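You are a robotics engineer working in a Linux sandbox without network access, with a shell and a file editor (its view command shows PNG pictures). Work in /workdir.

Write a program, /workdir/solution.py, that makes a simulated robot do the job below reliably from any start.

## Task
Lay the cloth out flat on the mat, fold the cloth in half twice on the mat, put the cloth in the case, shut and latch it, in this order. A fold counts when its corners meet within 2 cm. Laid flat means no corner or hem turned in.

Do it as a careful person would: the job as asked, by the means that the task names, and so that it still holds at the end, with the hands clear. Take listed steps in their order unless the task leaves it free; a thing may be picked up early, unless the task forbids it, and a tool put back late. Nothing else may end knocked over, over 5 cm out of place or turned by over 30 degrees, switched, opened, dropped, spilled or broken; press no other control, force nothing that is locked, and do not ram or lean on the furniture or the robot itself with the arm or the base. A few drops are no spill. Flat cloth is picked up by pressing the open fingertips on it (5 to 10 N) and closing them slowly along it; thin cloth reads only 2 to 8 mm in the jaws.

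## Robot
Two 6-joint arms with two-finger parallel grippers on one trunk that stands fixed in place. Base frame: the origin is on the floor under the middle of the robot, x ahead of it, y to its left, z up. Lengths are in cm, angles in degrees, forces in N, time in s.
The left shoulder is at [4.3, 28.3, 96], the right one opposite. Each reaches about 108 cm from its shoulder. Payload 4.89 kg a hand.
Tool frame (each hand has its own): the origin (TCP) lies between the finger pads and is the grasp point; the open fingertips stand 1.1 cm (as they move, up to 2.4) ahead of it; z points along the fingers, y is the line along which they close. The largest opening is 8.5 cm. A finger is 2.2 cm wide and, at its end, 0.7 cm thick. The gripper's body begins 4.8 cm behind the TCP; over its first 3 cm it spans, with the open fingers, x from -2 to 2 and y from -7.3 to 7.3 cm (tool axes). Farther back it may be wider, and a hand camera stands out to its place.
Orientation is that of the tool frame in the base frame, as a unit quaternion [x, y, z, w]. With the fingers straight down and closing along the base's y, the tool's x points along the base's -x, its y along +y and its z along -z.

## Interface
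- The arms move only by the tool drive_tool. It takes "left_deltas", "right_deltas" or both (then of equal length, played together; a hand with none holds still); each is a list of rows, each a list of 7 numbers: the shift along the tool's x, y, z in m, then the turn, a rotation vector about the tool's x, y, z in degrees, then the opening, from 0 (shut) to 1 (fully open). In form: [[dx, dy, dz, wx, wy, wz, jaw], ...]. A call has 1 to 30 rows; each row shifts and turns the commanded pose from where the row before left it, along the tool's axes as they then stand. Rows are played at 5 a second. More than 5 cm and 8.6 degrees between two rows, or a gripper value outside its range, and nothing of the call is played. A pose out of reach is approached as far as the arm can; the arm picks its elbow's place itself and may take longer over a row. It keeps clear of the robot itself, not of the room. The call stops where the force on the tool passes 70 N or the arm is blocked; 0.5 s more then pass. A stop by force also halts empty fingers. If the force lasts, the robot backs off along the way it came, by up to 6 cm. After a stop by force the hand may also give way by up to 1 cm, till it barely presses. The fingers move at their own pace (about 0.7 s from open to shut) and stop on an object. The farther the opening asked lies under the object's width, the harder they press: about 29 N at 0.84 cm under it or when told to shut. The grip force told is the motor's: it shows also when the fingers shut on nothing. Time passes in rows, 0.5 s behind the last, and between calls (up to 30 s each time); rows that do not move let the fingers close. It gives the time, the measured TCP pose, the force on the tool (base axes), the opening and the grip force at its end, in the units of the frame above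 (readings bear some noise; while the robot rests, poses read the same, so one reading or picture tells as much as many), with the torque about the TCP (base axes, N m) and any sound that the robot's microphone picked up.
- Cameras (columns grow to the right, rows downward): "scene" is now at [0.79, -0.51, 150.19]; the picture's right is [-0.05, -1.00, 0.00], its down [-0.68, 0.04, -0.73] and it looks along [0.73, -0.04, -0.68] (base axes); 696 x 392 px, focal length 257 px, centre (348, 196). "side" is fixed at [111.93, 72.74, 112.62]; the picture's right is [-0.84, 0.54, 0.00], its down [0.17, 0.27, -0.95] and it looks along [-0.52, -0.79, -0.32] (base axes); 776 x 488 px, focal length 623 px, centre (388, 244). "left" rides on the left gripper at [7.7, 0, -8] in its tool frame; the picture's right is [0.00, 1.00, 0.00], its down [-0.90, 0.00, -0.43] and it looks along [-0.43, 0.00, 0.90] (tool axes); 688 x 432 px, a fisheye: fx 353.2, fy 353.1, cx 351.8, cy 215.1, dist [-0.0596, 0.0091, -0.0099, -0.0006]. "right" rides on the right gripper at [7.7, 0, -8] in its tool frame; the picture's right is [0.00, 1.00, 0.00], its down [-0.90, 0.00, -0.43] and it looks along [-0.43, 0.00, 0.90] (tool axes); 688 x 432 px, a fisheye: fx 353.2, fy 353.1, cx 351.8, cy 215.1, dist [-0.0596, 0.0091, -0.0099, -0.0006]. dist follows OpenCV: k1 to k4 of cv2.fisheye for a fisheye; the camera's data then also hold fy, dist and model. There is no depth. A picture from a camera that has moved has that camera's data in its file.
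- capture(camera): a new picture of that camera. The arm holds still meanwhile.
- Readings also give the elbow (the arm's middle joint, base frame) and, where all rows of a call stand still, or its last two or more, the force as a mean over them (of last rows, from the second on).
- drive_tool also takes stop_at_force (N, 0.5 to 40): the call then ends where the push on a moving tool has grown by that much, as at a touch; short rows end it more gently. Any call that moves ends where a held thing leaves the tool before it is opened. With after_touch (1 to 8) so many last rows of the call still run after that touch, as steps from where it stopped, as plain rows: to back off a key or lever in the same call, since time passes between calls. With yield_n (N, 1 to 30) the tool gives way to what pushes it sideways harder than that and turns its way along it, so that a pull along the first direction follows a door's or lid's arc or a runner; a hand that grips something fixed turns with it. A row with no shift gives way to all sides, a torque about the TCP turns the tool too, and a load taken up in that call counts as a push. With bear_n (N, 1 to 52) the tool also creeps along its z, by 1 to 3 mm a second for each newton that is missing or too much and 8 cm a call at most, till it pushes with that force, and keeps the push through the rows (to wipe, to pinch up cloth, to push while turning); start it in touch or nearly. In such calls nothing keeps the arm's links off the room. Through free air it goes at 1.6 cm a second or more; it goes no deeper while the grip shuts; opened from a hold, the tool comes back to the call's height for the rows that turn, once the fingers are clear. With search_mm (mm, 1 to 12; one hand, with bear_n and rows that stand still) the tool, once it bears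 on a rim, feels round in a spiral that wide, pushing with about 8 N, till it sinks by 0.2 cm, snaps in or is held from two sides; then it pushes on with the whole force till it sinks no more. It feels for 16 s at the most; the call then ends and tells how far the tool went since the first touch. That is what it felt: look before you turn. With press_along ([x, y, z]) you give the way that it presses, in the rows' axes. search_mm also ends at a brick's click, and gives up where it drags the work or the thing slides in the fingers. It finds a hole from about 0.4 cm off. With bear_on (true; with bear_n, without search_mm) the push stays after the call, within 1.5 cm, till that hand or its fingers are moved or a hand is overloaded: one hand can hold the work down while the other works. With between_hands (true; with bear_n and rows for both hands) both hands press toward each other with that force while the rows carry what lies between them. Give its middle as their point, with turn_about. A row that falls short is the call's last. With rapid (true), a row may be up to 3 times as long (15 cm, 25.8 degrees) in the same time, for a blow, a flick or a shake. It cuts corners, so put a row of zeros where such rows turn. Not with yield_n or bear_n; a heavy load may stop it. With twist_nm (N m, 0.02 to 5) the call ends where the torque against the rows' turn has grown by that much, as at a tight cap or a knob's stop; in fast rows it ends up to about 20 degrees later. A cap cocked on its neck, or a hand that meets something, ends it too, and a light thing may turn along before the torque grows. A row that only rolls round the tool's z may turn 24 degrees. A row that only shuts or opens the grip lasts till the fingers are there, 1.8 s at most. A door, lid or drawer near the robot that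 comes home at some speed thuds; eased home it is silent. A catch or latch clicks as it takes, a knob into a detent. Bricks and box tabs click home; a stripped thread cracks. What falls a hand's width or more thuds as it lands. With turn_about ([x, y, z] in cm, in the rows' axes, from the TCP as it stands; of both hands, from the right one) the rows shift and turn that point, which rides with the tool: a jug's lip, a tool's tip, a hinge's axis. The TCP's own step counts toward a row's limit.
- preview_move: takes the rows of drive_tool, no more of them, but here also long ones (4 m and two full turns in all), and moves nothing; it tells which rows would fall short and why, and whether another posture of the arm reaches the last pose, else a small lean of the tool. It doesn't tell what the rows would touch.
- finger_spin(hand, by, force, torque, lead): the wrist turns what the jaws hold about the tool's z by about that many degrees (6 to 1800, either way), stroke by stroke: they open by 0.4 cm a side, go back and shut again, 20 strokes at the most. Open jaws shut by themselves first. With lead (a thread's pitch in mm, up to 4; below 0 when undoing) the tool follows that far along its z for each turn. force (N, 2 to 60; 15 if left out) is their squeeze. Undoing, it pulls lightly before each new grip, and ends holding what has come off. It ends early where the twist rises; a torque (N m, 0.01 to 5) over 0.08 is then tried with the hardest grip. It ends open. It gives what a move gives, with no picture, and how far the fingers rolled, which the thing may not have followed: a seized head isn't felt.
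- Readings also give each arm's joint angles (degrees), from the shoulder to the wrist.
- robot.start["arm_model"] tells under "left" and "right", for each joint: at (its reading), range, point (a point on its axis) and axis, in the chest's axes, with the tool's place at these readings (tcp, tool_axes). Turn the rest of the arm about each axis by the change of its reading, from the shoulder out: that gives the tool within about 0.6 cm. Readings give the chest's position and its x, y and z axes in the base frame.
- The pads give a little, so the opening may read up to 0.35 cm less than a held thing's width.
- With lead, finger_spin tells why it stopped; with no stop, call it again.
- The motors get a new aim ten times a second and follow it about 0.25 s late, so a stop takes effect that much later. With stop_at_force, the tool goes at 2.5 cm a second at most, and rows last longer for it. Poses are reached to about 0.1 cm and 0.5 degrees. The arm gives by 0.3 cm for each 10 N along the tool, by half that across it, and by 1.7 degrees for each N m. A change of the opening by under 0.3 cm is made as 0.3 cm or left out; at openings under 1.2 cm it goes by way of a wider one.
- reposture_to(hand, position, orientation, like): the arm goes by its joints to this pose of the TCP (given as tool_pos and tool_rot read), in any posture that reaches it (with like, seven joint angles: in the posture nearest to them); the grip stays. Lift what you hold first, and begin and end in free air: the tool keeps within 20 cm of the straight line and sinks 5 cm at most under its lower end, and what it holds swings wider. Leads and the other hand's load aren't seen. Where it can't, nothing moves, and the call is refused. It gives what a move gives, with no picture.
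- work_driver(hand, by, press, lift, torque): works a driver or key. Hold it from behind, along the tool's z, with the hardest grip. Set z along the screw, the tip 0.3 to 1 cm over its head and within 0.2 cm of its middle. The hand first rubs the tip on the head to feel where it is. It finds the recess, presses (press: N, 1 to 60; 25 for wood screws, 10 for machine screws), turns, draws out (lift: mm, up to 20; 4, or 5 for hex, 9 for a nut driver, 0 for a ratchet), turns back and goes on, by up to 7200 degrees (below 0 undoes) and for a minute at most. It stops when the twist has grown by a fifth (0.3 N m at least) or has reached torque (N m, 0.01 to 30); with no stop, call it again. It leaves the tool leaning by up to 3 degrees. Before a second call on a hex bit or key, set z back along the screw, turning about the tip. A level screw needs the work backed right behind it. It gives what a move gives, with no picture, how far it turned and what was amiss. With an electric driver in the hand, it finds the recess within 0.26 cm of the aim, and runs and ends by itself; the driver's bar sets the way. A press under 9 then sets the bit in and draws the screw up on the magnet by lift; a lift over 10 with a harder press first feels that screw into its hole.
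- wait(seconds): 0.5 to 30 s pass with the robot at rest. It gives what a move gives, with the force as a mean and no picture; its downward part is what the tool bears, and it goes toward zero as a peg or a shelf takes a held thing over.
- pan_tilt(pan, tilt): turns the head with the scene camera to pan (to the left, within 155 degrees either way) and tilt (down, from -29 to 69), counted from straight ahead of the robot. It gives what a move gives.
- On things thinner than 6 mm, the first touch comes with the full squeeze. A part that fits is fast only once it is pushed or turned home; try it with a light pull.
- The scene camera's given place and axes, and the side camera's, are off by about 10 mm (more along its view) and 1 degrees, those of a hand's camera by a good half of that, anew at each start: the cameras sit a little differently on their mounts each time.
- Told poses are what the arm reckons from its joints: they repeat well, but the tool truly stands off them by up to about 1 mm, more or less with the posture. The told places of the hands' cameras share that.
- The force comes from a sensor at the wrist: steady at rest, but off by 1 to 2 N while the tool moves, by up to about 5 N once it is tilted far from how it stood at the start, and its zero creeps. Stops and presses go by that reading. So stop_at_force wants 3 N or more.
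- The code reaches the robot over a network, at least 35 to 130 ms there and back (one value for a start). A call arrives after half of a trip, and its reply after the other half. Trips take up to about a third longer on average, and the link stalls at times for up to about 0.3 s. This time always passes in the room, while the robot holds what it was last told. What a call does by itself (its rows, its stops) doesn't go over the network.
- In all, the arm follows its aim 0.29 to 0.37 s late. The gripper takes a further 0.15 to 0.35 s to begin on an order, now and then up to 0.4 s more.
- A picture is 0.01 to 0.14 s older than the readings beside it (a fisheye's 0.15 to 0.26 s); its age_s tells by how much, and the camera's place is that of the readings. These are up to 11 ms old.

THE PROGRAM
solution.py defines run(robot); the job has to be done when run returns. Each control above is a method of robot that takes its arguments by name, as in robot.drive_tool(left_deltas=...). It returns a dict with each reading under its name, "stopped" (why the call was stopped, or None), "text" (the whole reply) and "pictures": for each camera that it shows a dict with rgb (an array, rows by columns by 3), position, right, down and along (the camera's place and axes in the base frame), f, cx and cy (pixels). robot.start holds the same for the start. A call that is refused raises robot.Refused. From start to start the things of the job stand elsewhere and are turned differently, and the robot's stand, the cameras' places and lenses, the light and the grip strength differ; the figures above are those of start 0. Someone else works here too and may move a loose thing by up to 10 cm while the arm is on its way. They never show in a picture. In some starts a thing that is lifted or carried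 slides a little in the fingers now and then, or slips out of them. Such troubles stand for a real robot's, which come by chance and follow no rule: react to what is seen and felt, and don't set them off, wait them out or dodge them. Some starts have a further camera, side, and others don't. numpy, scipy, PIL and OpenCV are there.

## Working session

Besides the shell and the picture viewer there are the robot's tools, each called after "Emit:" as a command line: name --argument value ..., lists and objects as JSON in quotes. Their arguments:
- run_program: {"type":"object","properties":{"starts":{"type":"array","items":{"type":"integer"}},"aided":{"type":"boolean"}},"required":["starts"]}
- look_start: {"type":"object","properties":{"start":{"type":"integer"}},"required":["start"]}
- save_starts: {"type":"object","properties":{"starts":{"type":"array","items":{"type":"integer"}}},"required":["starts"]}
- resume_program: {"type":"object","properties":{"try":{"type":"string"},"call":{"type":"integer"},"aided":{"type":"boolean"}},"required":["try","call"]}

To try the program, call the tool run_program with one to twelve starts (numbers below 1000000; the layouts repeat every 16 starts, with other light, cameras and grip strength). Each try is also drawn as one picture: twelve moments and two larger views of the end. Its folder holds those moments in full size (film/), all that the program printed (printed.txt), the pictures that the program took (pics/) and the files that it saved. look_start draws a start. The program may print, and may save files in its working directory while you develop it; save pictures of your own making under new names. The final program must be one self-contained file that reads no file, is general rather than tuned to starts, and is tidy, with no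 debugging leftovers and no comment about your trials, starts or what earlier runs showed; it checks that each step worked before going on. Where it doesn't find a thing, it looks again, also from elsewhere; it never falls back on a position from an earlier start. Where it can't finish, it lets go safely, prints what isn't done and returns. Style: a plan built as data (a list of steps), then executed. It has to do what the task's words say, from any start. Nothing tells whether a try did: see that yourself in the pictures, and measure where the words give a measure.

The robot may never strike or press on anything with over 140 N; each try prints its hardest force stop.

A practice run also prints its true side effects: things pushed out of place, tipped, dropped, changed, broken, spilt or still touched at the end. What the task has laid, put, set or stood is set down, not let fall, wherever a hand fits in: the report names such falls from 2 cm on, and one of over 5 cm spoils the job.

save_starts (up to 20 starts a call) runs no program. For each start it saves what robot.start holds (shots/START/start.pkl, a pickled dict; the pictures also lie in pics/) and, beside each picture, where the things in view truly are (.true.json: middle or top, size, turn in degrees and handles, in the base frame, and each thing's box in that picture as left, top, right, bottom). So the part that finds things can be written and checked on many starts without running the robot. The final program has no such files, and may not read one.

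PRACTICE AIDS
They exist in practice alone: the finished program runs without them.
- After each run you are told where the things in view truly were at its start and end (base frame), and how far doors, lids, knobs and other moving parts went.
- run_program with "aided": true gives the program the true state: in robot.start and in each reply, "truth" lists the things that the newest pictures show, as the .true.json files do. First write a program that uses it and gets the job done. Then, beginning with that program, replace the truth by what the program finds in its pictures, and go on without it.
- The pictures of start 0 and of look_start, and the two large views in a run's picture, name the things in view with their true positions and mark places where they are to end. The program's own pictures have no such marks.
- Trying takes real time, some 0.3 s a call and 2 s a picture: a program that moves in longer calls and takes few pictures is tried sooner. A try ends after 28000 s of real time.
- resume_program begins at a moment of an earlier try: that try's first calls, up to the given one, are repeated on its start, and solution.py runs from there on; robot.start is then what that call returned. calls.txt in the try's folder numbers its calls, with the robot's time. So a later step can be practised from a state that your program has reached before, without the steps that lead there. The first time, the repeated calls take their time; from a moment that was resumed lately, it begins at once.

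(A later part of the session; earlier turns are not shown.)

```bash
cd /workdir; cat dev/p3_vision.py dev/p4_survey.py
```

```text
# ---------------------------------------------------------------- pictures

UNSEEN, OTHER_THING, TABLE, MAT, YELLOW, TEAL = range(6)


def chroma(rgb):
    """Red and blue against green as log ratios, and the brightness."""
    light = cv2.GaussianBlur(np.asarray(rgb, np.float32), (0, 0), 0.8) + 6
    ratios = np.log(light[..., ::2] / light[..., 1:2])
    return ratios, light.max(axis=2)


def colour_cast(view):
    """How a camera tints the brown table top."""
    ratios, brightness = chroma(view.picture["rgb"])
    top = Grid((92, 0), (56, 100), 1.0)
    samples = view.from_above(top, TABLE_GUESS, ratios)[view.from_above(top, TABLE_GUESS, brightness) > 35]
    samples = samples[(samples[:, 1] > -0.6) & (samples[:, 0] - samples[:, 1] > 0.1) & (samples[:, 0] > -0.1)]
    if len(samples) < 300:
        return None
    centre = np.median(samples, axis=0)
    for _ in range(3):
        gaps = np.linalg.norm(samples - centre, axis=1)
        centre = np.median(samples[gaps <= np.median(gaps)], axis=0)
    return centre - (0.19, -0.23)


def classify(rgb, cast):
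    ratios, brightness = chroma(rgb)
    red, blue = np.moveaxis(ratios - cast, 2, 0)
    kinds = np.full(red.shape, OTHER_THING, np.uint8)
    lit = brightness > 28
    kinds[lit & (red - blue > 0.18) & (red > 0.06)] = TABLE
    kinds[lit & (blue - red > 0.12) & (blue > 0.06)] = MAT
    kinds[lit & (red < -0.42) & (blue < 0.14)] = TEAL
    kinds[lit & (blue < -0.45) & (red > -0.15) & (red < 0.1 - 0.45 * blue)] = YELLOW
    kinds[(kinds == TABLE) & ~thick(kinds == TABLE, 3)] = OTHER_THING    # streaks of sheen on the cloth
    return kinds


def grown(mask, cells):
    disc = cv2.getStructuringElement(cv2.MORPH_ELLIPSE, (2 * cells + 1,) * 2)
    return cv2.dilate(mask.astype(np.uint8), disc) > 0


def thick(mask, cells):
    """The mask without its thin streaks."""
    return grown(~grown(~mask, cells), cells)


def largest_patch(mask):
    count, labels, stats, _ = cv2.connectedComponentsWithStats(mask.astype(np.uint8))
    if count < 2:
        return np.zeros(mask.shape, bool)
    return labels == 1 + np.argmax(stats[1:, cv2.CC_STAT_AREA])


def outline(mask):
    """The outer boundary of the largest patch, as (row, column) pairs."""
    contours, _ = cv2.findContours(mask.astype(np.uint8), cv2.RETR_EXTERNAL, cv2.CHAIN_APPROX_NONE)
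    if not contours:
        return np.zeros((0, 2), int)
    return max(contours, key=cv2.contourArea)[:, 0, ::-1]


class Grid:
    """A window of square cells on the table; rows run along x and columns along y."""

    def __init__(self, centre, size, cell):
        self.cell = cell
        self.origin = np.asarray(centre[:2]) - np.asarray(size) / 2
        shape = np.round(np.broadcast_to(size, 2) / cell).astype(int)
        self.points = self.place(np.moveaxis(np.indices(shape), 0, 2))

    def place(self, cells):
        return self.origin + np.asarray(cells) * self.cell

    def at_level(self, z):
        return np.dstack([self.points, np.full(self.points.shape[:2], z)])


class DrapedGrid(Grid):
    """A grid that droops over the table's near edge as the cloth does."""

    RADIUS = 1.6

    def __init__(self, job, centre, size, cell):
        super().__init__(centre, size, cell)
        over = np.maximum(job.brink - job.mat.local(self.points)[..., 0], 0)
        bend = np.minimum(over / self.RADIUS, np.pi / 2)
        back, down = over - self.RADIUS * np.sin(bend), over + self.RADIUS * (1 - np.cos(bend) - bend)
        self.droop = np.dstack([back[..., None] * heading(job.mat.yaw), -down])

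    def at_level(self, z):
        return super().at_level(z) + self.droop


class View:
    """A picture, with the kind of thing in each pixel and the camera's corrected place."""

    def __init__(self, camera, picture, tool_axes=None):
        self.camera, self.picture, self.tool_axes = camera, picture, tool_axes
        self.kinds = None
        self.focal = np.array([picture["f"], picture.get("fy", picture["f"])])
        self.middle = np.array([picture["cx"], picture["cy"]])
        self.fisheye = np.array(picture["dist"]) if picture.get("model") == "fisheye" else None
        self.mount(np.zeros(6))

    def mount(self, error):
        """Correct for a hand camera's shift and turn on its mount."""
        self.position = np.array(self.picture["position"], float)
        self.axes = np.column_stack([self.picture[name] for name in ("right", "down", "along")])
        if self.tool_axes is not None:
            self.position += self.tool_axes @ error[:3]
            self.axes = self.axes @ Rotation.from_rotvec(error[3:], degrees=True).as_matrix()

    def pixels(self, points):
        local = (points - self.position) @ self.axes
        radius = np.maximum(np.linalg.norm(local[..., :2], axis=-1), 1e-9)
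        angle = np.minimum(np.arctan2(radius, local[..., 2]), 1.25)
        if self.fisheye is None:
            reach = np.tan(angle)
        else:
            reach = angle * np.polyval([*self.fisheye[::-1], 1], angle ** 2)
        return self.middle + self.focal * local[..., :2] * (reach / radius)[..., None]

    def rays(self, pixels):
        flat = (np.asarray(pixels, float) - self.middle) / self.focal
        if self.fisheye is not None:
            flat = cv2.fisheye.undistortPoints(flat[None], np.eye(3), self.fisheye)[0]
        return np.column_stack([flat, np.ones(len(flat))]) @ self.axes.T

    def shadow(self, rays, z):
        """Where rays from the camera meet the level z."""
        return self.position[:2] + rays[:, :2] * ((z - self.position[2]) / rays[:, 2])[:, None]

    def from_above(self, grid, z, layer=None):
        """What the camera sees in each cell of a grid at level z."""
        where = self.pixels(grid.at_level(z)).astype(np.float32)
        return cv2.remap(self.kinds if layer is None else layer, where, None, cv2.INTER_NEAREST)


class Eyes:
    """The cameras, with what has been learnt of their tint and their mounts."""

    def __init__(self, robot, hands):
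        self.robot, self.hands = robot, hands
        self.cast = {}
        self.error = {camera: np.zeros(6) for camera in (*HANDS, "scene")}

    def look(self, *cameras):
        self.hands.wait()
        views = []
        for camera in cameras:
            picture = self.robot.capture(camera=camera)["pictures"][camera]
            view = View(camera, picture, self.hands.frame(camera)[1] if camera in HANDS else None)
            view.mount(self.error[camera])
            if self.cast.get(camera) is None:
                self.cast[camera] = colour_cast(view)
            view.kinds = classify(picture["rgb"], 0 if self.cast[camera] is None else self.cast[camera])
            DBG.view(view)  #DBG
            views.append(view)
        return views


# ---------------------------------------------------------------- the mat

MAT_THICKNESS = 0.2


@dataclass
class Mat:
    centre: np.ndarray
    yaw: float
    size: np.ndarray
    z: float

    def local(self, points):
        ahead = heading(self.yaw)
        return (points - self.centre) @ np.column_stack([ahead, across(ahead)])

    def place(self, x, y):
        ahead = heading(self.yaw)
        return self.centre + x * ahead + y * across(ahead)

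    def overhang(self, points):
        return (np.abs(self.local(points)) - self.size / 2).max(axis=-1)


def spot_mat(view):
    """The mat's rough place in the head camera's picture, or None."""
    grid = Grid((88, 0), (70, 160), 0.5)
    blue = view.from_above(grid, TABLE_GUESS) == MAT
    blue = largest_patch(cv2.morphologyEx(blue.astype(np.uint8), cv2.MORPH_OPEN, np.ones((5, 5))))
    if blue.sum() * grid.cell ** 2 < 350:
        return None
    centre, size, yaw = cv2.minAreaRect(grid.points[blue].astype(np.float32))
    return Mat(np.array(centre), wrap(yaw, 90), np.full(2, max(size)), TABLE_GUESS)


def mat_edge_pixels(view, mat):
    """Pixels on the boundary between the mat and the bare table."""
    ratios, _ = chroma(view.picture["rgb"])
    blueness = ratios[..., 1] - ratios[..., 0]
    is_mat, is_table = view.kinds == MAT, view.kinds == TABLE
    if not is_mat.any() or not is_table.any():
        return np.zeros((0, 2))
    level = (np.median(blueness[is_mat]) + np.median(blueness[is_table])) / 2
    bluer = blueness > level
    solid = [~grown(~mask, 2) for mask in (is_mat, is_table, view.kinds == OTHER_THING)]
    edge = bluer & grown(~bluer, 1) & grown(solid[0], 5) & grown(solid[1], 6)
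    edge &= ~grown(solid[2] | (view.kinds >= YELLOW), 6)
    pixels = np.argwhere(edge)[::3, ::-1].astype(float)
    if len(pixels):
        pixels = pixels[np.abs(mat.overhang(view.shadow(view.rays(pixels), mat.z))) < 6]
    return pixels


def calibrate(views, mat):
    """Fit the mat and both hand cameras' mount errors to the mat's edges in many views."""
    edges = [(view, mat_edge_pixels(view, mat)) for view in views]
    edges = [(view, pixels) for view, pixels in edges if len(pixels) > 30]
    if any(sum(view.camera == hand for view, _ in edges) < 3 for hand in HANDS):
        raise Trouble("the mat's edges do not show in enough pictures")

    def unpack(values):
        return Mat(values[:2], values[2], values[3:5], mat.z), dict(zip(HANDS, values[5:].reshape(2, 6)))

    def misfit(values):
        fitted, errors = unpack(values)
        gaps = [0.3 * values[5:]]
        for view, pixels in edges:
            view.mount(errors[view.camera])
            gaps.append(fitted.overhang(view.shadow(view.rays(pixels), mat.z)))
        return np.concatenate(gaps)

    values = np.concatenate([mat.centre, [mat.yaw], mat.size, np.zeros(12)])
    for scale in (1.0, 0.15):
        fit = least_squares(misfit, values, loss="cauchy", f_scale=scale, max_nfev=25)
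        values = fit.x
    DBG.log("calib", np.round(values, 2), "med", np.round(np.median(np.abs(fit.fun)), 3), [len(p) for _, p in edges])  #DBG
    if np.median(np.abs(fit.fun)) > 0.2:
        raise Trouble("the pictures of the mat do not agree")
    return unpack(values)


def find_brink(views, mat):
    """Where the table ends toward the robot, as an x in the mat's axes."""
    xs = -mat.size[0] / 2 - np.arange(1, 20, 0.1)
    lines = np.array([[np.append(mat.place(x, y), mat.z - MAT_THICKNESS) for x in xs] for y in range(-25, 26)])
    ends = []
    for view in views:
        for kinds in cv2.remap(view.kinds, view.pixels(lines).astype(np.float32), None, cv2.INTER_NEAREST):
            end = np.argmax(kinds != TABLE)
            if end > 0 and (kinds[end:end + 20] == OTHER_THING).all():
                ends.append(xs[end])
    agreeing = np.abs(np.subtract.outer(ends, ends)) < 0.4
    DBG.log("brink", np.percentile(ends or [0], [10, 30, 50, 70, 90]), len(ends), agreeing.sum(axis=1).max(initial=0))  #DBG
    if agreeing.sum(axis=1).max(initial=0) < 25:
        raise Trouble("the table's edge does not show")
    return float(np.median(np.array(ends)[agreeing[agreeing.sum(axis=1).argmax()]]))


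# ---------------------------------------------------------------- the case

CASE_HALF = 9.3                # half the outer width of the square box
CASE_HEIGHT = 5.8
HINGE_BACK = 9.5               # hinge axis behind the box's middle
LID_LENGTH = 18.9
LID_OPEN = 112.0
LATCH_FRONT = 9.9              # latch pivot ahead of the box's middle
LATCH_HEIGHT = 3.8
LATCH_LENGTH = 2.5


@dataclass
class Case:
    centre: np.ndarray
    yaw: float                 # the way that its latch faces
    z: float
    lid: float = LID_OPEN

    def place(self, front, left=0.0, up=0.0):
        ahead = heading(self.yaw)
        return np.append(self.centre + front * ahead + left * across(ahead), self.z + up)

    def on_lid(self, out, left=0.0, above=0.0, angle=None):
        """A point so far out from the hinge and so far off the lid's outer face."""
        c, s = heading(self.lid if angle is None else angle)
        return self.place(out * c - above * s - HINGE_BACK, left, CASE_HEIGHT + out * s + above * c)

    def box_corners(self):
        return np.array([self.place(a * CASE_HALF, b * CASE_HALF, up)
                         for a in (-1, 1) for b in (-1, 1) for up in (0, CASE_HEIGHT)])

    def lid_corners(self, ceiling):
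        """The corners of as much of the lid as lies under a given level."""
        length = min(LID_LENGTH, (ceiling - self.z - CASE_HEIGHT) / max(heading(self.lid)[1], 0.01))
        return np.array([self.on_lid(out, side * CASE_HALF, above)
                         for out in (0, length) for side in (-1, 1) for above in (0, 0.25)])

    def lid_surface(self):
        """Points all over the lid, to keep the arm clear of."""
        return np.array([self.on_lid(out, left) for out in np.linspace(0, LID_LENGTH + 1, 9)
                         for left in np.linspace(-CASE_HALF, CASE_HALF, 9)])


def case_outline(view):
    """Rays to the case's outline, but for the stretches where something hides it."""
    teal = largest_patch(cv2.morphologyEx((view.kinds == TEAL).astype(np.uint8), cv2.MORPH_CLOSE, np.ones((7, 7))))
    cells = outline(teal)[::3]
    dark = np.asarray(view.picture["rgb"]).max(axis=2) < 62
    hidden = (view.kinds == YELLOW) | ~grown(~(dark & (view.kinds == OTHER_THING)), 2)
    hidden[[0, -1]] = hidden[:, [0, -1]] = True
    cells = cells[~grown(hidden, 7)[tuple(cells.T)]]
    rays = view.rays(cells[:, ::-1]) if len(cells) > 20 else np.zeros((0, 3))
    return rays[rays[:, 2] < -0.3 * np.linalg.norm(rays, axis=1)]


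def case_misfit(case, outlines):
    """How far each point of the seen outlines lies from the outline that this case would have."""
    gaps = []
    for view, rays in outlines:
        parts = case.box_corners(), case.lid_corners(view.position[2] - 1)
        points = view.shadow(rays, case.z)
        gap = np.min([outside_hull(points, view.shadow(part - view.position, case.z)) for part in parts], axis=0)
        gaps.append(gap * rays[:, 2] / np.linalg.norm(rays, axis=1))
    return np.concatenate(gaps)


def fit_case(views, guesses, free_lid=False):
    """The case whose outline suits the views best, and the share of outline that it explains."""
    outlines = [(view, case_outline(view)) for view in views]
    outlines = [(view, rays) for view, rays in outlines if len(rays) > 20]
    if not outlines:
        return guesses[0], 0.0

    def refine(guess, scale):
        def unpack(values):
            return replace(guess, centre=values[:2], yaw=values[2], lid=values[3] if free_lid else guess.lid)

        start = [*guess.centre, guess.yaw] + [guess.lid] * free_lid
        fit = least_squares(lambda values: case_misfit(unpack(values), outlines), start, loss="cauchy",
                            f_scale=scale, max_nfev=15, x_scale=[1, 1, 4, 4][:len(start)])
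        return unpack(fit.x), float(np.mean(np.abs(fit.fun) < 0.5))

    return max((refine(refine(guess, 2.0)[0], 0.3) for guess in guesses), key=lambda result: result[1])


def spot_case(view, z):
    """The rough middle of the case in the head camera's picture, or None."""
    grid = Grid((88, 0), (70, 180), 0.5)
    teal = largest_patch(view.from_above(grid, z + CASE_HEIGHT / 2) == TEAL)
    if teal.sum() * grid.cell ** 2 < 80:
        return None
    points = grid.points[teal]
    span = np.linalg.norm(points - view.position[:2], axis=1)
    return points[span < span.min() + 22].mean(axis=0)


# ---------------------------------------------------------------- the job

class Job:
    """The robot and what it knows of the table."""

    def __init__(self, robot):
        self.robot = robot
        self.hands = Hands(robot)
        self.eyes = Eyes(robot, self.hands)
        self.mat = None
        self.brink = None      # the table's near edge, as an x in the mat's axes
        self.case = None
        self.home = None       # where the case belongs
        self.side = 27.0       # the cloth's side, measured anew once it lies flat
        self.shape = None      # the cloth as last seen, as long as it has not been touched
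        self.setbacks = 0
        self.retries = 0       # setbacks since a step last succeeded

    @property
    def safe_z(self):
        """A height at which the fingertips pass over the open lid."""
        return (self.mat.z if self.mat else TABLE_GUESS) + 29

    def raised(self, hand_pose):
        """The upright pose at the safe height over a lower one."""
        return hand_pose if hand_pose[2] >= self.safe_z else pose(hand_pose, self.safe_z, hand_pose[3])

    def rise(self, *hands):
        z = self.safe_z
        low = {hand: self.raised(self.hands.pose(hand)) for hand in hands if self.hands.pose(hand)[2] < z - 0.5}
        if low:
            self.hands.go(low)

    def travel(self, goals, openings=None):
        """Bring hands to their goals by way of the safe height."""
        routes = {hand: [self.raised(self.hands.pose(hand)), self.raised(goal), goal] for hand, goal in goals.items()}
        self.hands.go(routes, openings=openings)

    def rest_pose(self, hand):
        return pose((50, 47 * SIDE[hand]), self.safe_z + 6)

    def rest(self, *hands):
        away = [hand for hand in hands if distance(self.hands.pose(hand), self.rest_pose(hand)) > 2]
        if away:
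            self.travel({hand: self.rest_pose(hand) for hand in away})

    def view_pose(self, point, height, yaw=0.0, lean=0.0):
        """A pose from which a point on the table shows in the part of the picture free of fingers."""
        back = (height + 10) * np.tan(np.radians(13 + lean)) - 7.7
        return pose(point - back * heading(yaw), self.mat.z + height, yaw, lean * heading(yaw))


def head_views(job):
    """Pictures of the head camera, each in another direction."""
    for pan, tilt in ((0, 42), (-20, 45), (20, 45), (0, 55)):
        job.robot.pan_tilt(pan=pan, tilt=tilt)
        yield job.eyes.look("scene")[0]


def survey_mat(job):
    """Find the mat, feel its height and calibrate the hand cameras on it."""
    hands = job.hands
    job.rest(*HANDS)
    hands.set_opening(dict.fromkeys(HANDS, 0))
    hands.wait(1)
    hands.empty = {hand: hands.width(hand) for hand in HANDS}
    hands.set_opening(dict.fromkeys(HANDS, FULL_OPENING))
    job.mat = next(filter(None, map(spot_mat, head_views(job))), None)
    if job.mat is None:
        raise Trouble("the mat is nowhere to be seen")
    views = []
    for hand in HANDS:
        for height, yaw, lean in ((40, 0, 0), (33, -75, 12), (30, 45, -5), (29, -25, 25)):
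            job.travel({hand: job.view_pose(job.mat.centre, height, yaw * SIDE[hand], lean)})
            views += job.eyes.look(hand)
        job.rest(hand)

    grid = Grid(job.mat.centre, 24, 0.5)
    bare = views[0].from_above(grid, job.mat.z) == MAT
    room = np.minimum(cv2.distanceTransform(bare.astype(np.uint8), cv2.DIST_L2, 3) * grid.cell, 6)
    room -= 0.1 * np.linalg.norm(grid.points - job.mat.place(-10, 8), axis=2)
    spot = grid.place(np.unravel_index(np.argmax(room), room.shape))
    job.travel({"left": pose(spot, job.mat.z + 3)}, {"left": 1.5})
    if not hands.touch({"left": shifted(hands.pose("left"), z=-7)}):
        raise Trouble("the mat was not felt")
    job.mat.z = hands.pose("left")[2]
    job.travel({"left": job.rest_pose("left")}, {"left": FULL_OPENING})
    job.mat, errors = calibrate(views, job.mat)
    job.eyes.error.update(errors)


def survey_brink(job):
    """Find the table's near edge, over which a hem can be taken by its faces."""
    near = job.mat.place(-job.mat.size[0] / 2, 0)
    job.travel({hand: job.view_pose(near + (0, 13 * SIDE[hand]), 30) for hand in HANDS},
               dict.fromkeys(HANDS, FULL_OPENING))
    job.brink = find_brink(job.eyes.look(*HANDS), job.mat)


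def find_case(job, free_lid=False):
    """Look at the case from two sides with the right hand's camera; search anew if it has gone."""
    def look_near(point):
        views = []
        for sideways, yaw in ((9, -25), (-7, 20)):
            job.travel({"right": job.view_pose(point + (0, sideways), 44, yaw, 4)},
                       None if "right" in job.hands.busy() else {"right": FULL_OPENING})
            views += job.eyes.look("right")
        return views

    def places():
        if job.case:
            yield job.case.centre
        job.rest(*(hand for hand in HANDS if hand not in job.hands.busy()))
        for view in head_views(job):
            yield spot_case(view, job.mat.z)

    for point in places():
        if point is None:
            continue
        views = look_near(point)
        case, share = fit_case(views, [job.case], free_lid) if job.case else (None, 0)
        if share < 0.7:
            lids = (LID_OPEN, 50, 0) if free_lid else (LID_OPEN,)
            guesses = [Case(point, yaw, job.mat.z - 0.1, lid) for yaw in range(0, 360, 45) for lid in lids]
            case, share = fit_case(views, guesses, free_lid)
        DBG.log("case", case, round(share, 2), "TRUE", DBG.truth.get("case"), DBG.truth.get("case lid", {}).get("now"))  #DBG
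        if share > 0.6:
            job.case = case
            return views
    raise Trouble("the case is nowhere to be seen")
```

```bash
cd /workdir; cat dev/p5_shape.py dev/p6_grips.py
```

```text
# ---------------------------------------------------------------- the cloth as it is seen

BLUNT = 0.9                    # a corner that falls so far short of its sides' crossing is turned in


class Shape:
    """The cloth's silhouette at one level, as all given views agree on it."""

    def __init__(self, job, views, grid, z=None):
        self.grid, self.views = grid, views
        z = z or job.mat.z + 0.2
        kinds = np.array([view.from_above(grid, z) for view in views])
        for view, layer in zip(views, kinds):
            latch = job.case.place(LATCH_FRONT + 1.2, 0, LATCH_HEIGHT + 0.6)
            near = np.linalg.norm(grid.points - view.shadow(latch[None] - view.position, z), axis=2) < 3.8
            layer[near & (layer == YELLOW)] = UNSEEN
        kinds[(kinds == TABLE) & (job.mat.overhang(grid.points) < -1)] = OTHER_THING
        bare = ((kinds == TABLE) | (kinds == MAT)).any(axis=0)
        yellow = (kinds == YELLOW).any(axis=0) & ~bare
        streak = int(np.ceil(0.4 / grid.cell))
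        self.mask = largest_patch(~thick(~yellow, streak) & ~bare)
        self.hidden = thick(~bare & ~self.mask, streak)
        self.contour = grid.place(outline(self.mask))
        self.points = grid.points[self.mask]
        self.area = len(self.points) * grid.cell ** 2

    @property
    def middle(self):
        return self.points.mean(axis=0)

    def inward(self, point, radius=4.0):
        """From a point of the outline into the cloth."""
        return unit(self.points[np.linalg.norm(self.points - point, axis=1) < radius].mean(axis=0) - point)

    def angles(self, radius):
        """The angle that the cloth fills round each point of the outline."""
        cells = int(round(radius / self.grid.cell))
        disc = cv2.getStructuringElement(cv2.MORPH_ELLIPSE, (2 * cells + 1,) * 2).astype(np.float32)
        filled = cv2.filter2D((self.hidden | self.mask).astype(np.float32), -1, disc / disc.sum())
        return 360 * filled[tuple(outline(self.mask).T)]

    def tips(self):
        """The outline's jutting points, the sharpest first."""
        if not self.area:
            return []
        score = self.angles(1.5) + self.angles(4.5)
        tips = []
        for index in np.argsort(score):
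            if score[index] < 300 and all(distance(self.contour[index], tip) > 4 for tip in tips):
                tips.append(self.contour[index])
        return tips

    def tip_near(self, point, within):
        """The jutting point that is nearest to a given one, or None."""
        tips = [tip for tip in self.tips() if distance(tip, point) < within]
        return min(tips, key=lambda tip: distance(tip, point), default=None)

    def edge_near(self, point, inward):
        """Where a finger that passes the point on its way inward meets the cloth."""
        offsets = self.points - point
        depths = offsets[np.abs(offsets @ across(inward)) < 1.1] @ inward
        depths = depths[np.abs(depths) < 4]
        if not len(depths) or depths.min() < -3.8:
            raise Trouble("the cloth is no longer where it was")
        return point + depths.min() * inward

    def box(self):
        """The corners of the smallest rectangle round the cloth: near left, far left, far right, near right."""
        centre, size, yaw = cv2.minAreaRect(self.contour.astype(np.float32))
        ahead = heading(wrap(yaw, 90))
        axes = np.array([ahead, across(ahead)])
        half = np.abs((self.contour - centre) @ axes.T).max(axis=0)
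        return centre + np.array([(-1, 1), (1, 1), (1, -1), (-1, -1)]) * half @ axes

    def quad(self):
        """The points of the outline that reach farthest into the corners of its box."""
        box = self.box()
        diagonals = [unit(box[i] - box[i - 1]) + unit(box[i] - box[i - 3]) for i in range(4)]
        return np.array([self.contour[np.argmax(self.contour @ way)] for way in diagonals])

    def corners(self):
        """Where straight lines along the four sides cross, in the order of the box."""
        box = self.box()
        lines = []
        for start, end in zip(box, np.roll(box, -1, axis=0)):
            along, length = unit(end - start), distance(start, end)
            way, out = (self.contour - start) @ along, (self.contour - start) @ across(along)
            own = (np.abs(way / length - 0.5) < 0.38) & (out > -4)
            slope, offset = np.polyfit(way[own], out[own], 1) if own.sum() > 5 else (0, 0)
            normal = across(along) - slope * along
            lines.append([*normal, normal @ start + offset])
        pairs = np.stack([lines, np.roll(lines, 1, axis=0)], axis=1)
        return np.linalg.solve(pairs[..., :2], pairs[..., 2:])[..., 0]

    def gaps(self, points):
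        """How far each of the points is from the outline."""
        return np.array([np.linalg.norm(self.contour - point, axis=1).min() for point in points])


def side_lengths(corners):
    """The lengths of the left, far, right and near sides."""
    return np.linalg.norm(corners - np.roll(corners, -1, axis=0), axis=1)


def look_at_cloth(job, point, hands=HANDS):
    """The cloth's shape, seen from two sides by the hands that are free."""
    views = []
    spots = {hand: [point + (-2, 13 * SIDE[hand])] for hand in hands}
    if len(hands) == 1:
        spots[hands[0]].append(point + (-4, 1 * SIDE[hands[0]]))
    for turn in range(3 - len(hands)):
        job.travel({hand: job.hands.arm[hand].drawn_in(job.view_pose(spots[hand][turn], 36)) for hand in hands},
                   dict.fromkeys(hands, FULL_OPENING))
        views += job.eyes.look(*hands)
    shape = Shape(job, views, Grid(point, (60, 76), 0.15))
    if shape.area < 50:
        raise Trouble("the cloth is not where it was")
    DBG.cloth("look"); DBG.log("area", round(shape.area))  #DBG
    DBG.top("look", Grid(shape.middle, 40, 0.12), job.mat.z, views, shape.tips(), [])  #DBG
    return shape


def current_shape(job):
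    """The cloth's shape as last seen or, if that is out of date, found anew from the head camera on."""
    shape, job.shape = job.shape, None
    if shape:
        return shape
    job.rest(*HANDS)
    for view in head_views(job):
        rough = Shape(job, [view], Grid(job.mat.place(8, 0), (76, 130), 0.5))
        if rough.area > 40:
            return look_at_cloth(job, rough.middle, HANDS if abs(rough.middle[1]) < 25 else
                                 ["left" if rough.middle[1] > 0 else "right"])
    raise Trouble("the cloth is nowhere to be seen")


def lies_flat(job, shape, leniency):
    """Whether the silhouette is a whole square on the mat, with no corner or hem turned in."""
    corners = shape.corners()
    sides = side_lengths(corners)
    diagonals = np.linalg.norm(corners[:2] - corners[2:], axis=1)
    DBG.log("flat?", sides, diagonals, "gaps", shape.gaps(corners), "hem", np.abs(outside_hull(shape.contour, corners)).max().round(2), "over", job.mat.overhang(shape.contour).max().round(1))  #DBG
    return (sides.min() > 0.8 * job.side and np.ptp(sides) < 1.0 * leniency and np.ptp(diagonals) < 2.0
            and shape.gaps(corners).max() < BLUNT
            and np.abs(outside_hull(shape.contour, corners)).max() < 0.7 * leniency
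            and job.mat.overhang(shape.contour).max() < 0)


def corner_spread(job, shape, index):
    """How far apart the folded cloth's four corners are, which lie at the given corner of its silhouette.

    Layers that have shifted lengthen the sides that meet there, and blunt that corner.
    """
    corners = shape.corners()
    excess = side_lengths(corners) - job.side / 2
    DBG.log("folded?", excess, "gaps", shape.gaps(corners), "out", outside_hull(shape.contour, corners).max().round(2), "area", round(shape.area / job.side ** 2, 3))  #DBG
    if np.abs(excess).max() > 2.5 or outside_hull(shape.contour, corners).max() > 1.3:
        return np.inf
    spread = 0.5 + 0.5 * (excess[index] + excess[index - 1]) + 1.3 * shape.gaps(corners)[index]
    DBG.log("SPREAD", round(spread, 2), DBG.gaps())  #DBG
    return spread


# ---------------------------------------------------------------- taking hold of the cloth

PINCH_WIDTH = 4.3              # the jaws' opening at the start of a pinch
FIRM_HOLD = 0.14               # the least that the jaws read on a pinch that will hold
HEM_INSET = 2.2                # from a corner to the middle of the finger that takes its hem
OVERHANG = 2.55                # how far a hem is drawn over the table's edge
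BRINK_GAP = 0.5                # how far the fingertips stay off that edge
UNHELD = 0.65                  # how much of the overhang stays outside the jaws


class Grip:
    """A pinch of the lying cloth: the fingertips press on it and meet at a point, closing along a way."""

    def __init__(self, job, hand, point, way, width=PINCH_WIDTH, facing=None):
        self.point, self.width, self.z = point, width, job.mat.z
        arm = job.hands.arm[hand]
        facing = -60 * SIDE[hand] if facing is None else facing
        options = []
        for yaw in wrap(bearing(way) + np.array([90, -90])):
            leant = arm.within_reach(pose(point, self.z - tip_retreat(width), yaw), heading(yaw))
            if np.linalg.norm(leant[4:]) < 35 and arm.can_roll(leant):
                options.append((abs(yaw - facing), yaw, leant[4:]))
        _, self.yaw, self.lean = min(options, key=lambda option: option[0], default=(None, None, None))

    def stance(self, opening):
        """The hand's pose while the jaws are so far open."""
        return pose(self.point, self.z - tip_retreat(opening), self.yaw, self.lean)


def look_closely(job, grips, size=20):
    """Bring the hands over their grips; give the silhouette that each one sees there."""
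    above = {hand: shifted(grip.stance(grip.width), z=10) for hand, grip in grips.items()}
    openings = dict.fromkeys(grips, 7.0)
    if all(distance(job.hands.pose(hand)[:2], above[hand][:2]) < 6 for hand in grips):
        job.hands.go(above, openings=openings)
    else:
        job.travel(above, openings)
    views = dict(zip(grips, job.eyes.look(*grips)))
    return {hand: Shape(job, [views[hand]], Grid(grips[hand].point, size, 0.1)) for hand in grips}


def close_grips(job, grips):
    """Press the fingertips down and close them slowly; tell whether all hands hold the cloth."""
    hands = job.hands
    first = {hand: grip.stance(grip.width) for hand, grip in grips.items()}
    hands.go({hand: [shifted(step, z=3.5), shifted(step, z=0.7)] for hand, step in first.items()},
             openings={hand: grip.width for hand, grip in grips.items()})
    press = {"bear_n": 10, "bear_on": True}
    hands.play({hand: [hands.pose(hand)] * 8 for hand in grips}, **press)
    DBG.log("  landed", [(np.round(hands.pose(k)[2] - first[k][2], 2), hands.reading[k + "_ft_torque"]) for k in grips])  #DBG
    shares = np.maximum(np.linspace(0.9, -0.3, 13), 0)
    tracks = {}
    for hand, grip in grips.items():
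        sunk = hands.pose(hand)[2] - first[hand][2]
        sway = 0.06 * heading(grip.yaw)    # a row that stood still would wait for the jaws
        tracks[hand] = [shifted(grip.stance(share * grip.width), *(row % 2 * sway), z=sunk)
                        for row, share in enumerate(shares)]
    hands.play(tracks, {hand: shares * grip.width for hand, grip in grips.items()}, **press)
    hands.trace({hand: [shifted(hands.pose(hand), z=1.5)] for hand in grips}, 6)
    DBG.log("GRIP", [(k, 0, g.width, np.round(g.point, 1), hands.width(k), hands.holds(k)) for k, g in grips.items()])  #DBG
    return all(hands.thickness(hand) > 0.1 for hand in grips)


def put_back(job, grips):
    """Undo grips: open the fingers the way they closed, and lift them off."""
    shares = np.linspace(0, 1, 7)
    for hand, grip in grips.items():
        job.hands.go({hand: shifted(grip.stance(0), z=0.4)}, 8)
        job.hands.play({hand: [shifted(grip.stance(share * grip.width), z=0.3) for share in shares]},
                       {hand: shares * grip.width}, bear_n=8)
        job.hands.go({hand: shifted(job.hands.pose(hand), z=5)})


def pinch_at(job, hand, tip, inward, turn=0):
    """A pinch at a tip, across it or (turned by 45 degrees) along one of its sides; None if out of reach."""
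    point = tip + 3.3 * heading(bearing(inward) - 0.42 * turn)
    grips = (Grip(job, hand, point, heading(bearing(inward) + 90 + turn + twist))
             for twist in (0, 25, -25, 50, -50))
    return next((grip for grip in grips if grip.yaw is not None), None)


def take_tip(job, hand, shape, tip, thickest=0.3):
    """Pinch up a jutting tip; try another way after a miss, a slight hold or one that is too thick."""
    hands = job.hands
    inward = shape.inward(tip)
    for turn, limit in zip((45, 0, -45, 45), (thickest, thickest, np.inf, np.inf)):
        grip = pinch_at(job, hand, tip, inward, turn)
        if grip:
            close = look_closely(job, {hand: grip})[hand]
            DBG.top("close", close.grid, job.mat.z, close.views, [tip] + close.tips(), [])  #DBG
            seen = close.tip_near(tip, 3.0)
            tip = close.edge_near(tip, inward) if seen is None else seen
            grip = pinch_at(job, hand, tip, inward, turn)
        if not grip:
            raise Trouble(f"the cloth is out of the {hand} hand's reach")
        DBG.log("TURN", turn)  #DBG
        close_grips(job, {hand: grip})
        if FIRM_HOLD < hands.thickness(hand) < limit:
            return
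        put_back(job, {hand: grip})
    raise Trouble("the fingers did not get hold of the cloth")


def slide_cloth(job, starts, goals):
    """Press both hands' shut fingers on the cloth, slide it over the table and lift them off."""
    hands, mat = job.hands, job.mat

    def stances(points, height):
        line = points["left"] - points["right"]
        return {hand: hem_pose(job, hand, point, height, 0, np.linalg.norm(line) + 4, -across(unit(line)))
                for hand, point in points.items()}

    job.travel(stances(starts, 4), dict.fromkeys(HANDS, 0))
    hands.go(stances(starts, 0.4), 10)
    hands.play({hand: [hands.pose(hand)] * 9 for hand in HANDS}, bear_n=7, bear_on=True)
    hands.trace({hand: [at_height(step, hands.pose(hand)[2])] for hand, step in stances(goals, 0).items()},
                6, bear_n=7, bear_on=True)
    hands.go({hand: shifted(hands.pose(hand), z=5) for hand in HANDS})


def hem_pose(job, hand, point, height, lean, span, inward=None, opening=0.0):
    """One of two hands on a hem; the closer they are, the more they slant apart."""
    inward = heading(job.mat.yaw) if inward is None else inward
    return edge_pose(np.append(point, job.mat.z + height), inward, -SIDE[hand] * across(inward), lean,
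                     np.interp(span, (9, 21), (16, 0)), opening)


def at_brink(job, places, *stations):
    """Routes of the hands before the table's edge, each at its y, through stations (gap, height, opening)."""
    span = np.ptp(list(places.values())) or np.inf
    return {hand: [hem_pose(job, hand, job.mat.place(job.brink - gap, y), height, 65, span, opening=opening)
                   for gap, height, opening in stations] for hand, y in places.items()}


def view_overhang(job, places, inset):
    """Look at a hem that droops over the table's edge; give the y and the overhang so far in from each end."""
    mat, ahead = job.mat, heading(job.mat.yaw)
    job.hands.go({hand: [at_height(job.hands.pose(hand), mat.z + 6), *route]
                  for hand, route in at_brink(job, places, (7, 2, 5)).items()}, 14, dict.fromkeys(places, 5.0))
    seen, overhangs = {}, {}
    for hand, view in zip(places, job.eyes.look(*places)):
        point, outward = mat.place(job.brink, places[hand]), SIDE[hand] * across(ahead)
        close = Shape(job, [view], DrapedGrid(job, point, (16, 12 + 2 * inset), 0.1), mat.z - 0.1)
        DBG.top("brink", close.grid, mat.z - 0.1, [view], [point])  #DBG
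        hem = close.edge_near(point - 2 * ahead, ahead)
        end = close.edge_near(hem + 1.3 * ahead + inset * outward, -outward)
        x, seen[hand] = mat.local(close.edge_near(end - inset * outward - 1.3 * ahead, ahead))
        overhangs[hand] = job.brink - x
    DBG.cloth("at brink"); DBG.log("places", *[np.round(list(d.values()), 2) for d in (places, seen, overhangs)], "brink", mat.place(job.brink, 0))  #DBG
    return seen, overhangs


def grip_overhang(job, places, least=0.1):
    """Brush the drooping hem up with the lower fingers and take it by its faces; tell whether that worked."""
    hands = job.hands
    wide = dict.fromkeys(places, 6.8)
    hands.go(at_brink(job, places, (4, -4.0, 6.8), (0.35, -4.0, 6.8)), 12, wide)
    hands.go(at_brink(job, places, (0.35, -2.4, 6.8), (1.1, -0.8, 6.8), (BRINK_GAP, -0.2, 6.8)), 4)
    DBG.photo(job, list(places)[-1]); DBG.cloth("brushed")  #DBG
    openings = 6.8 * np.maximum(np.linspace(1, -0.25, 9), 0)
    hands.play(at_brink(job, places, *[(BRINK_GAP, 0.1, opening) for opening in openings[:-1]]),
               dict.fromkeys(places, openings[1:]))
    DBG.log("FACE", [round(hands.thickness(h), 2) for h in places], [hands.pose(h)[:3] for h in places]); DBG.cloth("face")  #DBG
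    if all(least < hands.thickness(hand) < 0.55 for hand in places):
        hands.go(at_brink(job, places, (0, 2.5, 0)), 8)
        return True
    hands.go(at_brink(job, places, (BRINK_GAP, -0.6, 6.8), (2, -2.5, 6.8), (6, -2.5, 6.8)), 6, wide)
    return False


def take_hem(job, shape, ends, inset=HEM_INSET):
    """Slide the cloth till a hem droops over the table's edge, and take it by its faces, which leaves no crease."""
    mat, along = job.mat, unit(ends[0] - ends[1])
    inward = -across(along)
    starts = {hand: shape.edge_near(end - SIDE[hand] * inset * along, inward) + (OVERHANG + 1.1) * inward
              for hand, end in zip(HANDS, ends)}
    places = {hand: middle_line(job) + SIDE[hand] * (distance(*starts.values()) + 0.3) / 2 for hand in HANDS}
    slide_cloth(job, starts, {hand: mat.place(job.brink + 0.9, y) for hand, y in places.items()})
    for attempt in range(5):
        places, overhangs = view_overhang(job, places, inset)
        lacks = {hand: 0.75 * (OVERHANG - overhang) for hand, overhang in overhangs.items()}
        if max(map(abs, lacks.values())) < 0.36 + 0.1 * attempt:
            if grip_overhang(job, places):
                return
            inset += 0.6
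        else:
            slide_cloth(job, *({hand: mat.place(job.brink + 1.2 + max(way * lacks[hand], 0), y)
                                for hand, y in places.items()} for way in (1, -1)))
    raise Trouble("the fingers did not get hold of the hem")


def carry(job, routes, speed=15.0):
    """Move the cloth, and make sure that it is still held."""
    job.hands.go(routes, speed)
    if not all(map(job.hands.holds, routes)):
        raise Trouble("the cloth slipped out of the fingers")


def let_go(job, *hands):
    job.hands.set_opening(dict.fromkeys(hands, 3.0))
    job.hands.go({hand: shifted(job.hands.pose(hand), z=7) for hand in hands}, 10)


def slip_off(job, way, *hands):
    """Open the leaning hands a little and draw them off the laid edge, along a way."""
    job.hands.set_opening(dict.fromkeys(hands, 1.6))
    now = {hand: job.hands.pose(hand) for hand in hands}
    job.hands.go({hand: [shifted(step, *(4 * way), z=0.5), shifted(step, *(5 * way), z=5)]
                  for hand, step in now.items()}, 7)


def iron(job, edges, length):
    """Pin the cloth behind each edge with one fingertip, and stroke the edge flat with the other."""
    hands = job.hands
    starts = {}
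    for hand, (edge, inward) in edges.items():
        yaw = wrap(bearing(inward) + 90 + 30 * SIDE[hand], 180) - 30 * SIDE[hand]
        starts[hand] = hands.arm[hand].within_reach(pose(edge + length * inward, job.mat.z, yaw), heading(yaw))
    job.travel({hand: shifted(start, z=4) for hand, start in starts.items()}, dict.fromkeys(edges, 0))
    hands.go({hand: shifted(start, z=0.7) for hand, start in starts.items()}, 10)
    hands.play({hand: [hands.pose(hand)] * 6 for hand in edges}, bear_n=7)
    openings = np.minimum(np.arange(1, 9) / 7, 1) * (length - 0.3)
    hands.play({hand: [shifted(hands.pose(hand), *(-opening / 2 * inward), z=-tip_retreat(opening))
                       for opening in openings] for hand, (_, inward) in edges.items()},
               dict.fromkeys(edges, openings), bear_n=7)
    hands.go({hand: shifted(hands.pose(hand), z=5) for hand in edges})


def abreast(job, stations, span):
    """Routes for both hands side by side, through stations (x, y, height, lean) over the mat."""
    return {hand: [job.hands.arm[hand].within_reach(
        hem_pose(job, hand, job.mat.place(x, y + SIDE[hand] * span / 2), height, lean, span), heading(job.mat.yaw))
        for x, y, height, lean in stations] for hand in HANDS}


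def hang_abreast(job, station, span):
    """Lift the cloth by both hands and swing them side by side to a station."""
    now = {hand: job.hands.pose(hand) for hand in HANDS}
    goal = {hand: route[0] for hand, route in abreast(job, [station], span).items()}
    line = (now["left"] - now["right"])[:2]
    routes = {hand: [] for hand in HANDS}
    for share in np.linspace(0, 1, 6)[1:]:
        steps = {hand: now[hand] + share * (goal[hand] - now[hand]) for hand in HANDS}
        middle = (steps["left"] + steps["right"])[:2] / 2
        half = heading(bearing(line) + share * wrap(job.mat.yaw + 90 - bearing(line))) / 2
        half *= (1 - share) * np.linalg.norm(line) + share * span
        for hand, step in steps.items():
            z = now[hand][2] + min(2 * share, 1) * (goal[hand][2] - now[hand][2])
            routes[hand].append(pose(middle + SIDE[hand] * half, z, step[3], step[4:]))
    carry(job, routes, 14)


def pull_taut(job, longest):
    """Move the hands apart till the cloth between them is taut; give their span."""
    hands = job.hands
    pull = np.append(across(heading(job.mat.yaw)), np.zeros(4)) * (longest - hand_span(job)) / 2
    hands.touch({hand: hands.pose(hand) + SIDE[hand] * pull for hand in HANDS}, 3.0, 1.3)
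    DBG.log("STRETCHED", round(hand_span(job), 1), hands.width("left"), hands.width("right")); DBG.photo(job)  #DBG
    return hand_span(job) - 0.4


def middle_line(job):
    """The y in the mat's axes about which both hands reach well."""
    return float(np.clip(-job.mat.centre[1], -4, 12))


def hand_span(job):
    return distance(job.hands.pose("left")[:2], job.hands.pose("right")[:2])
```

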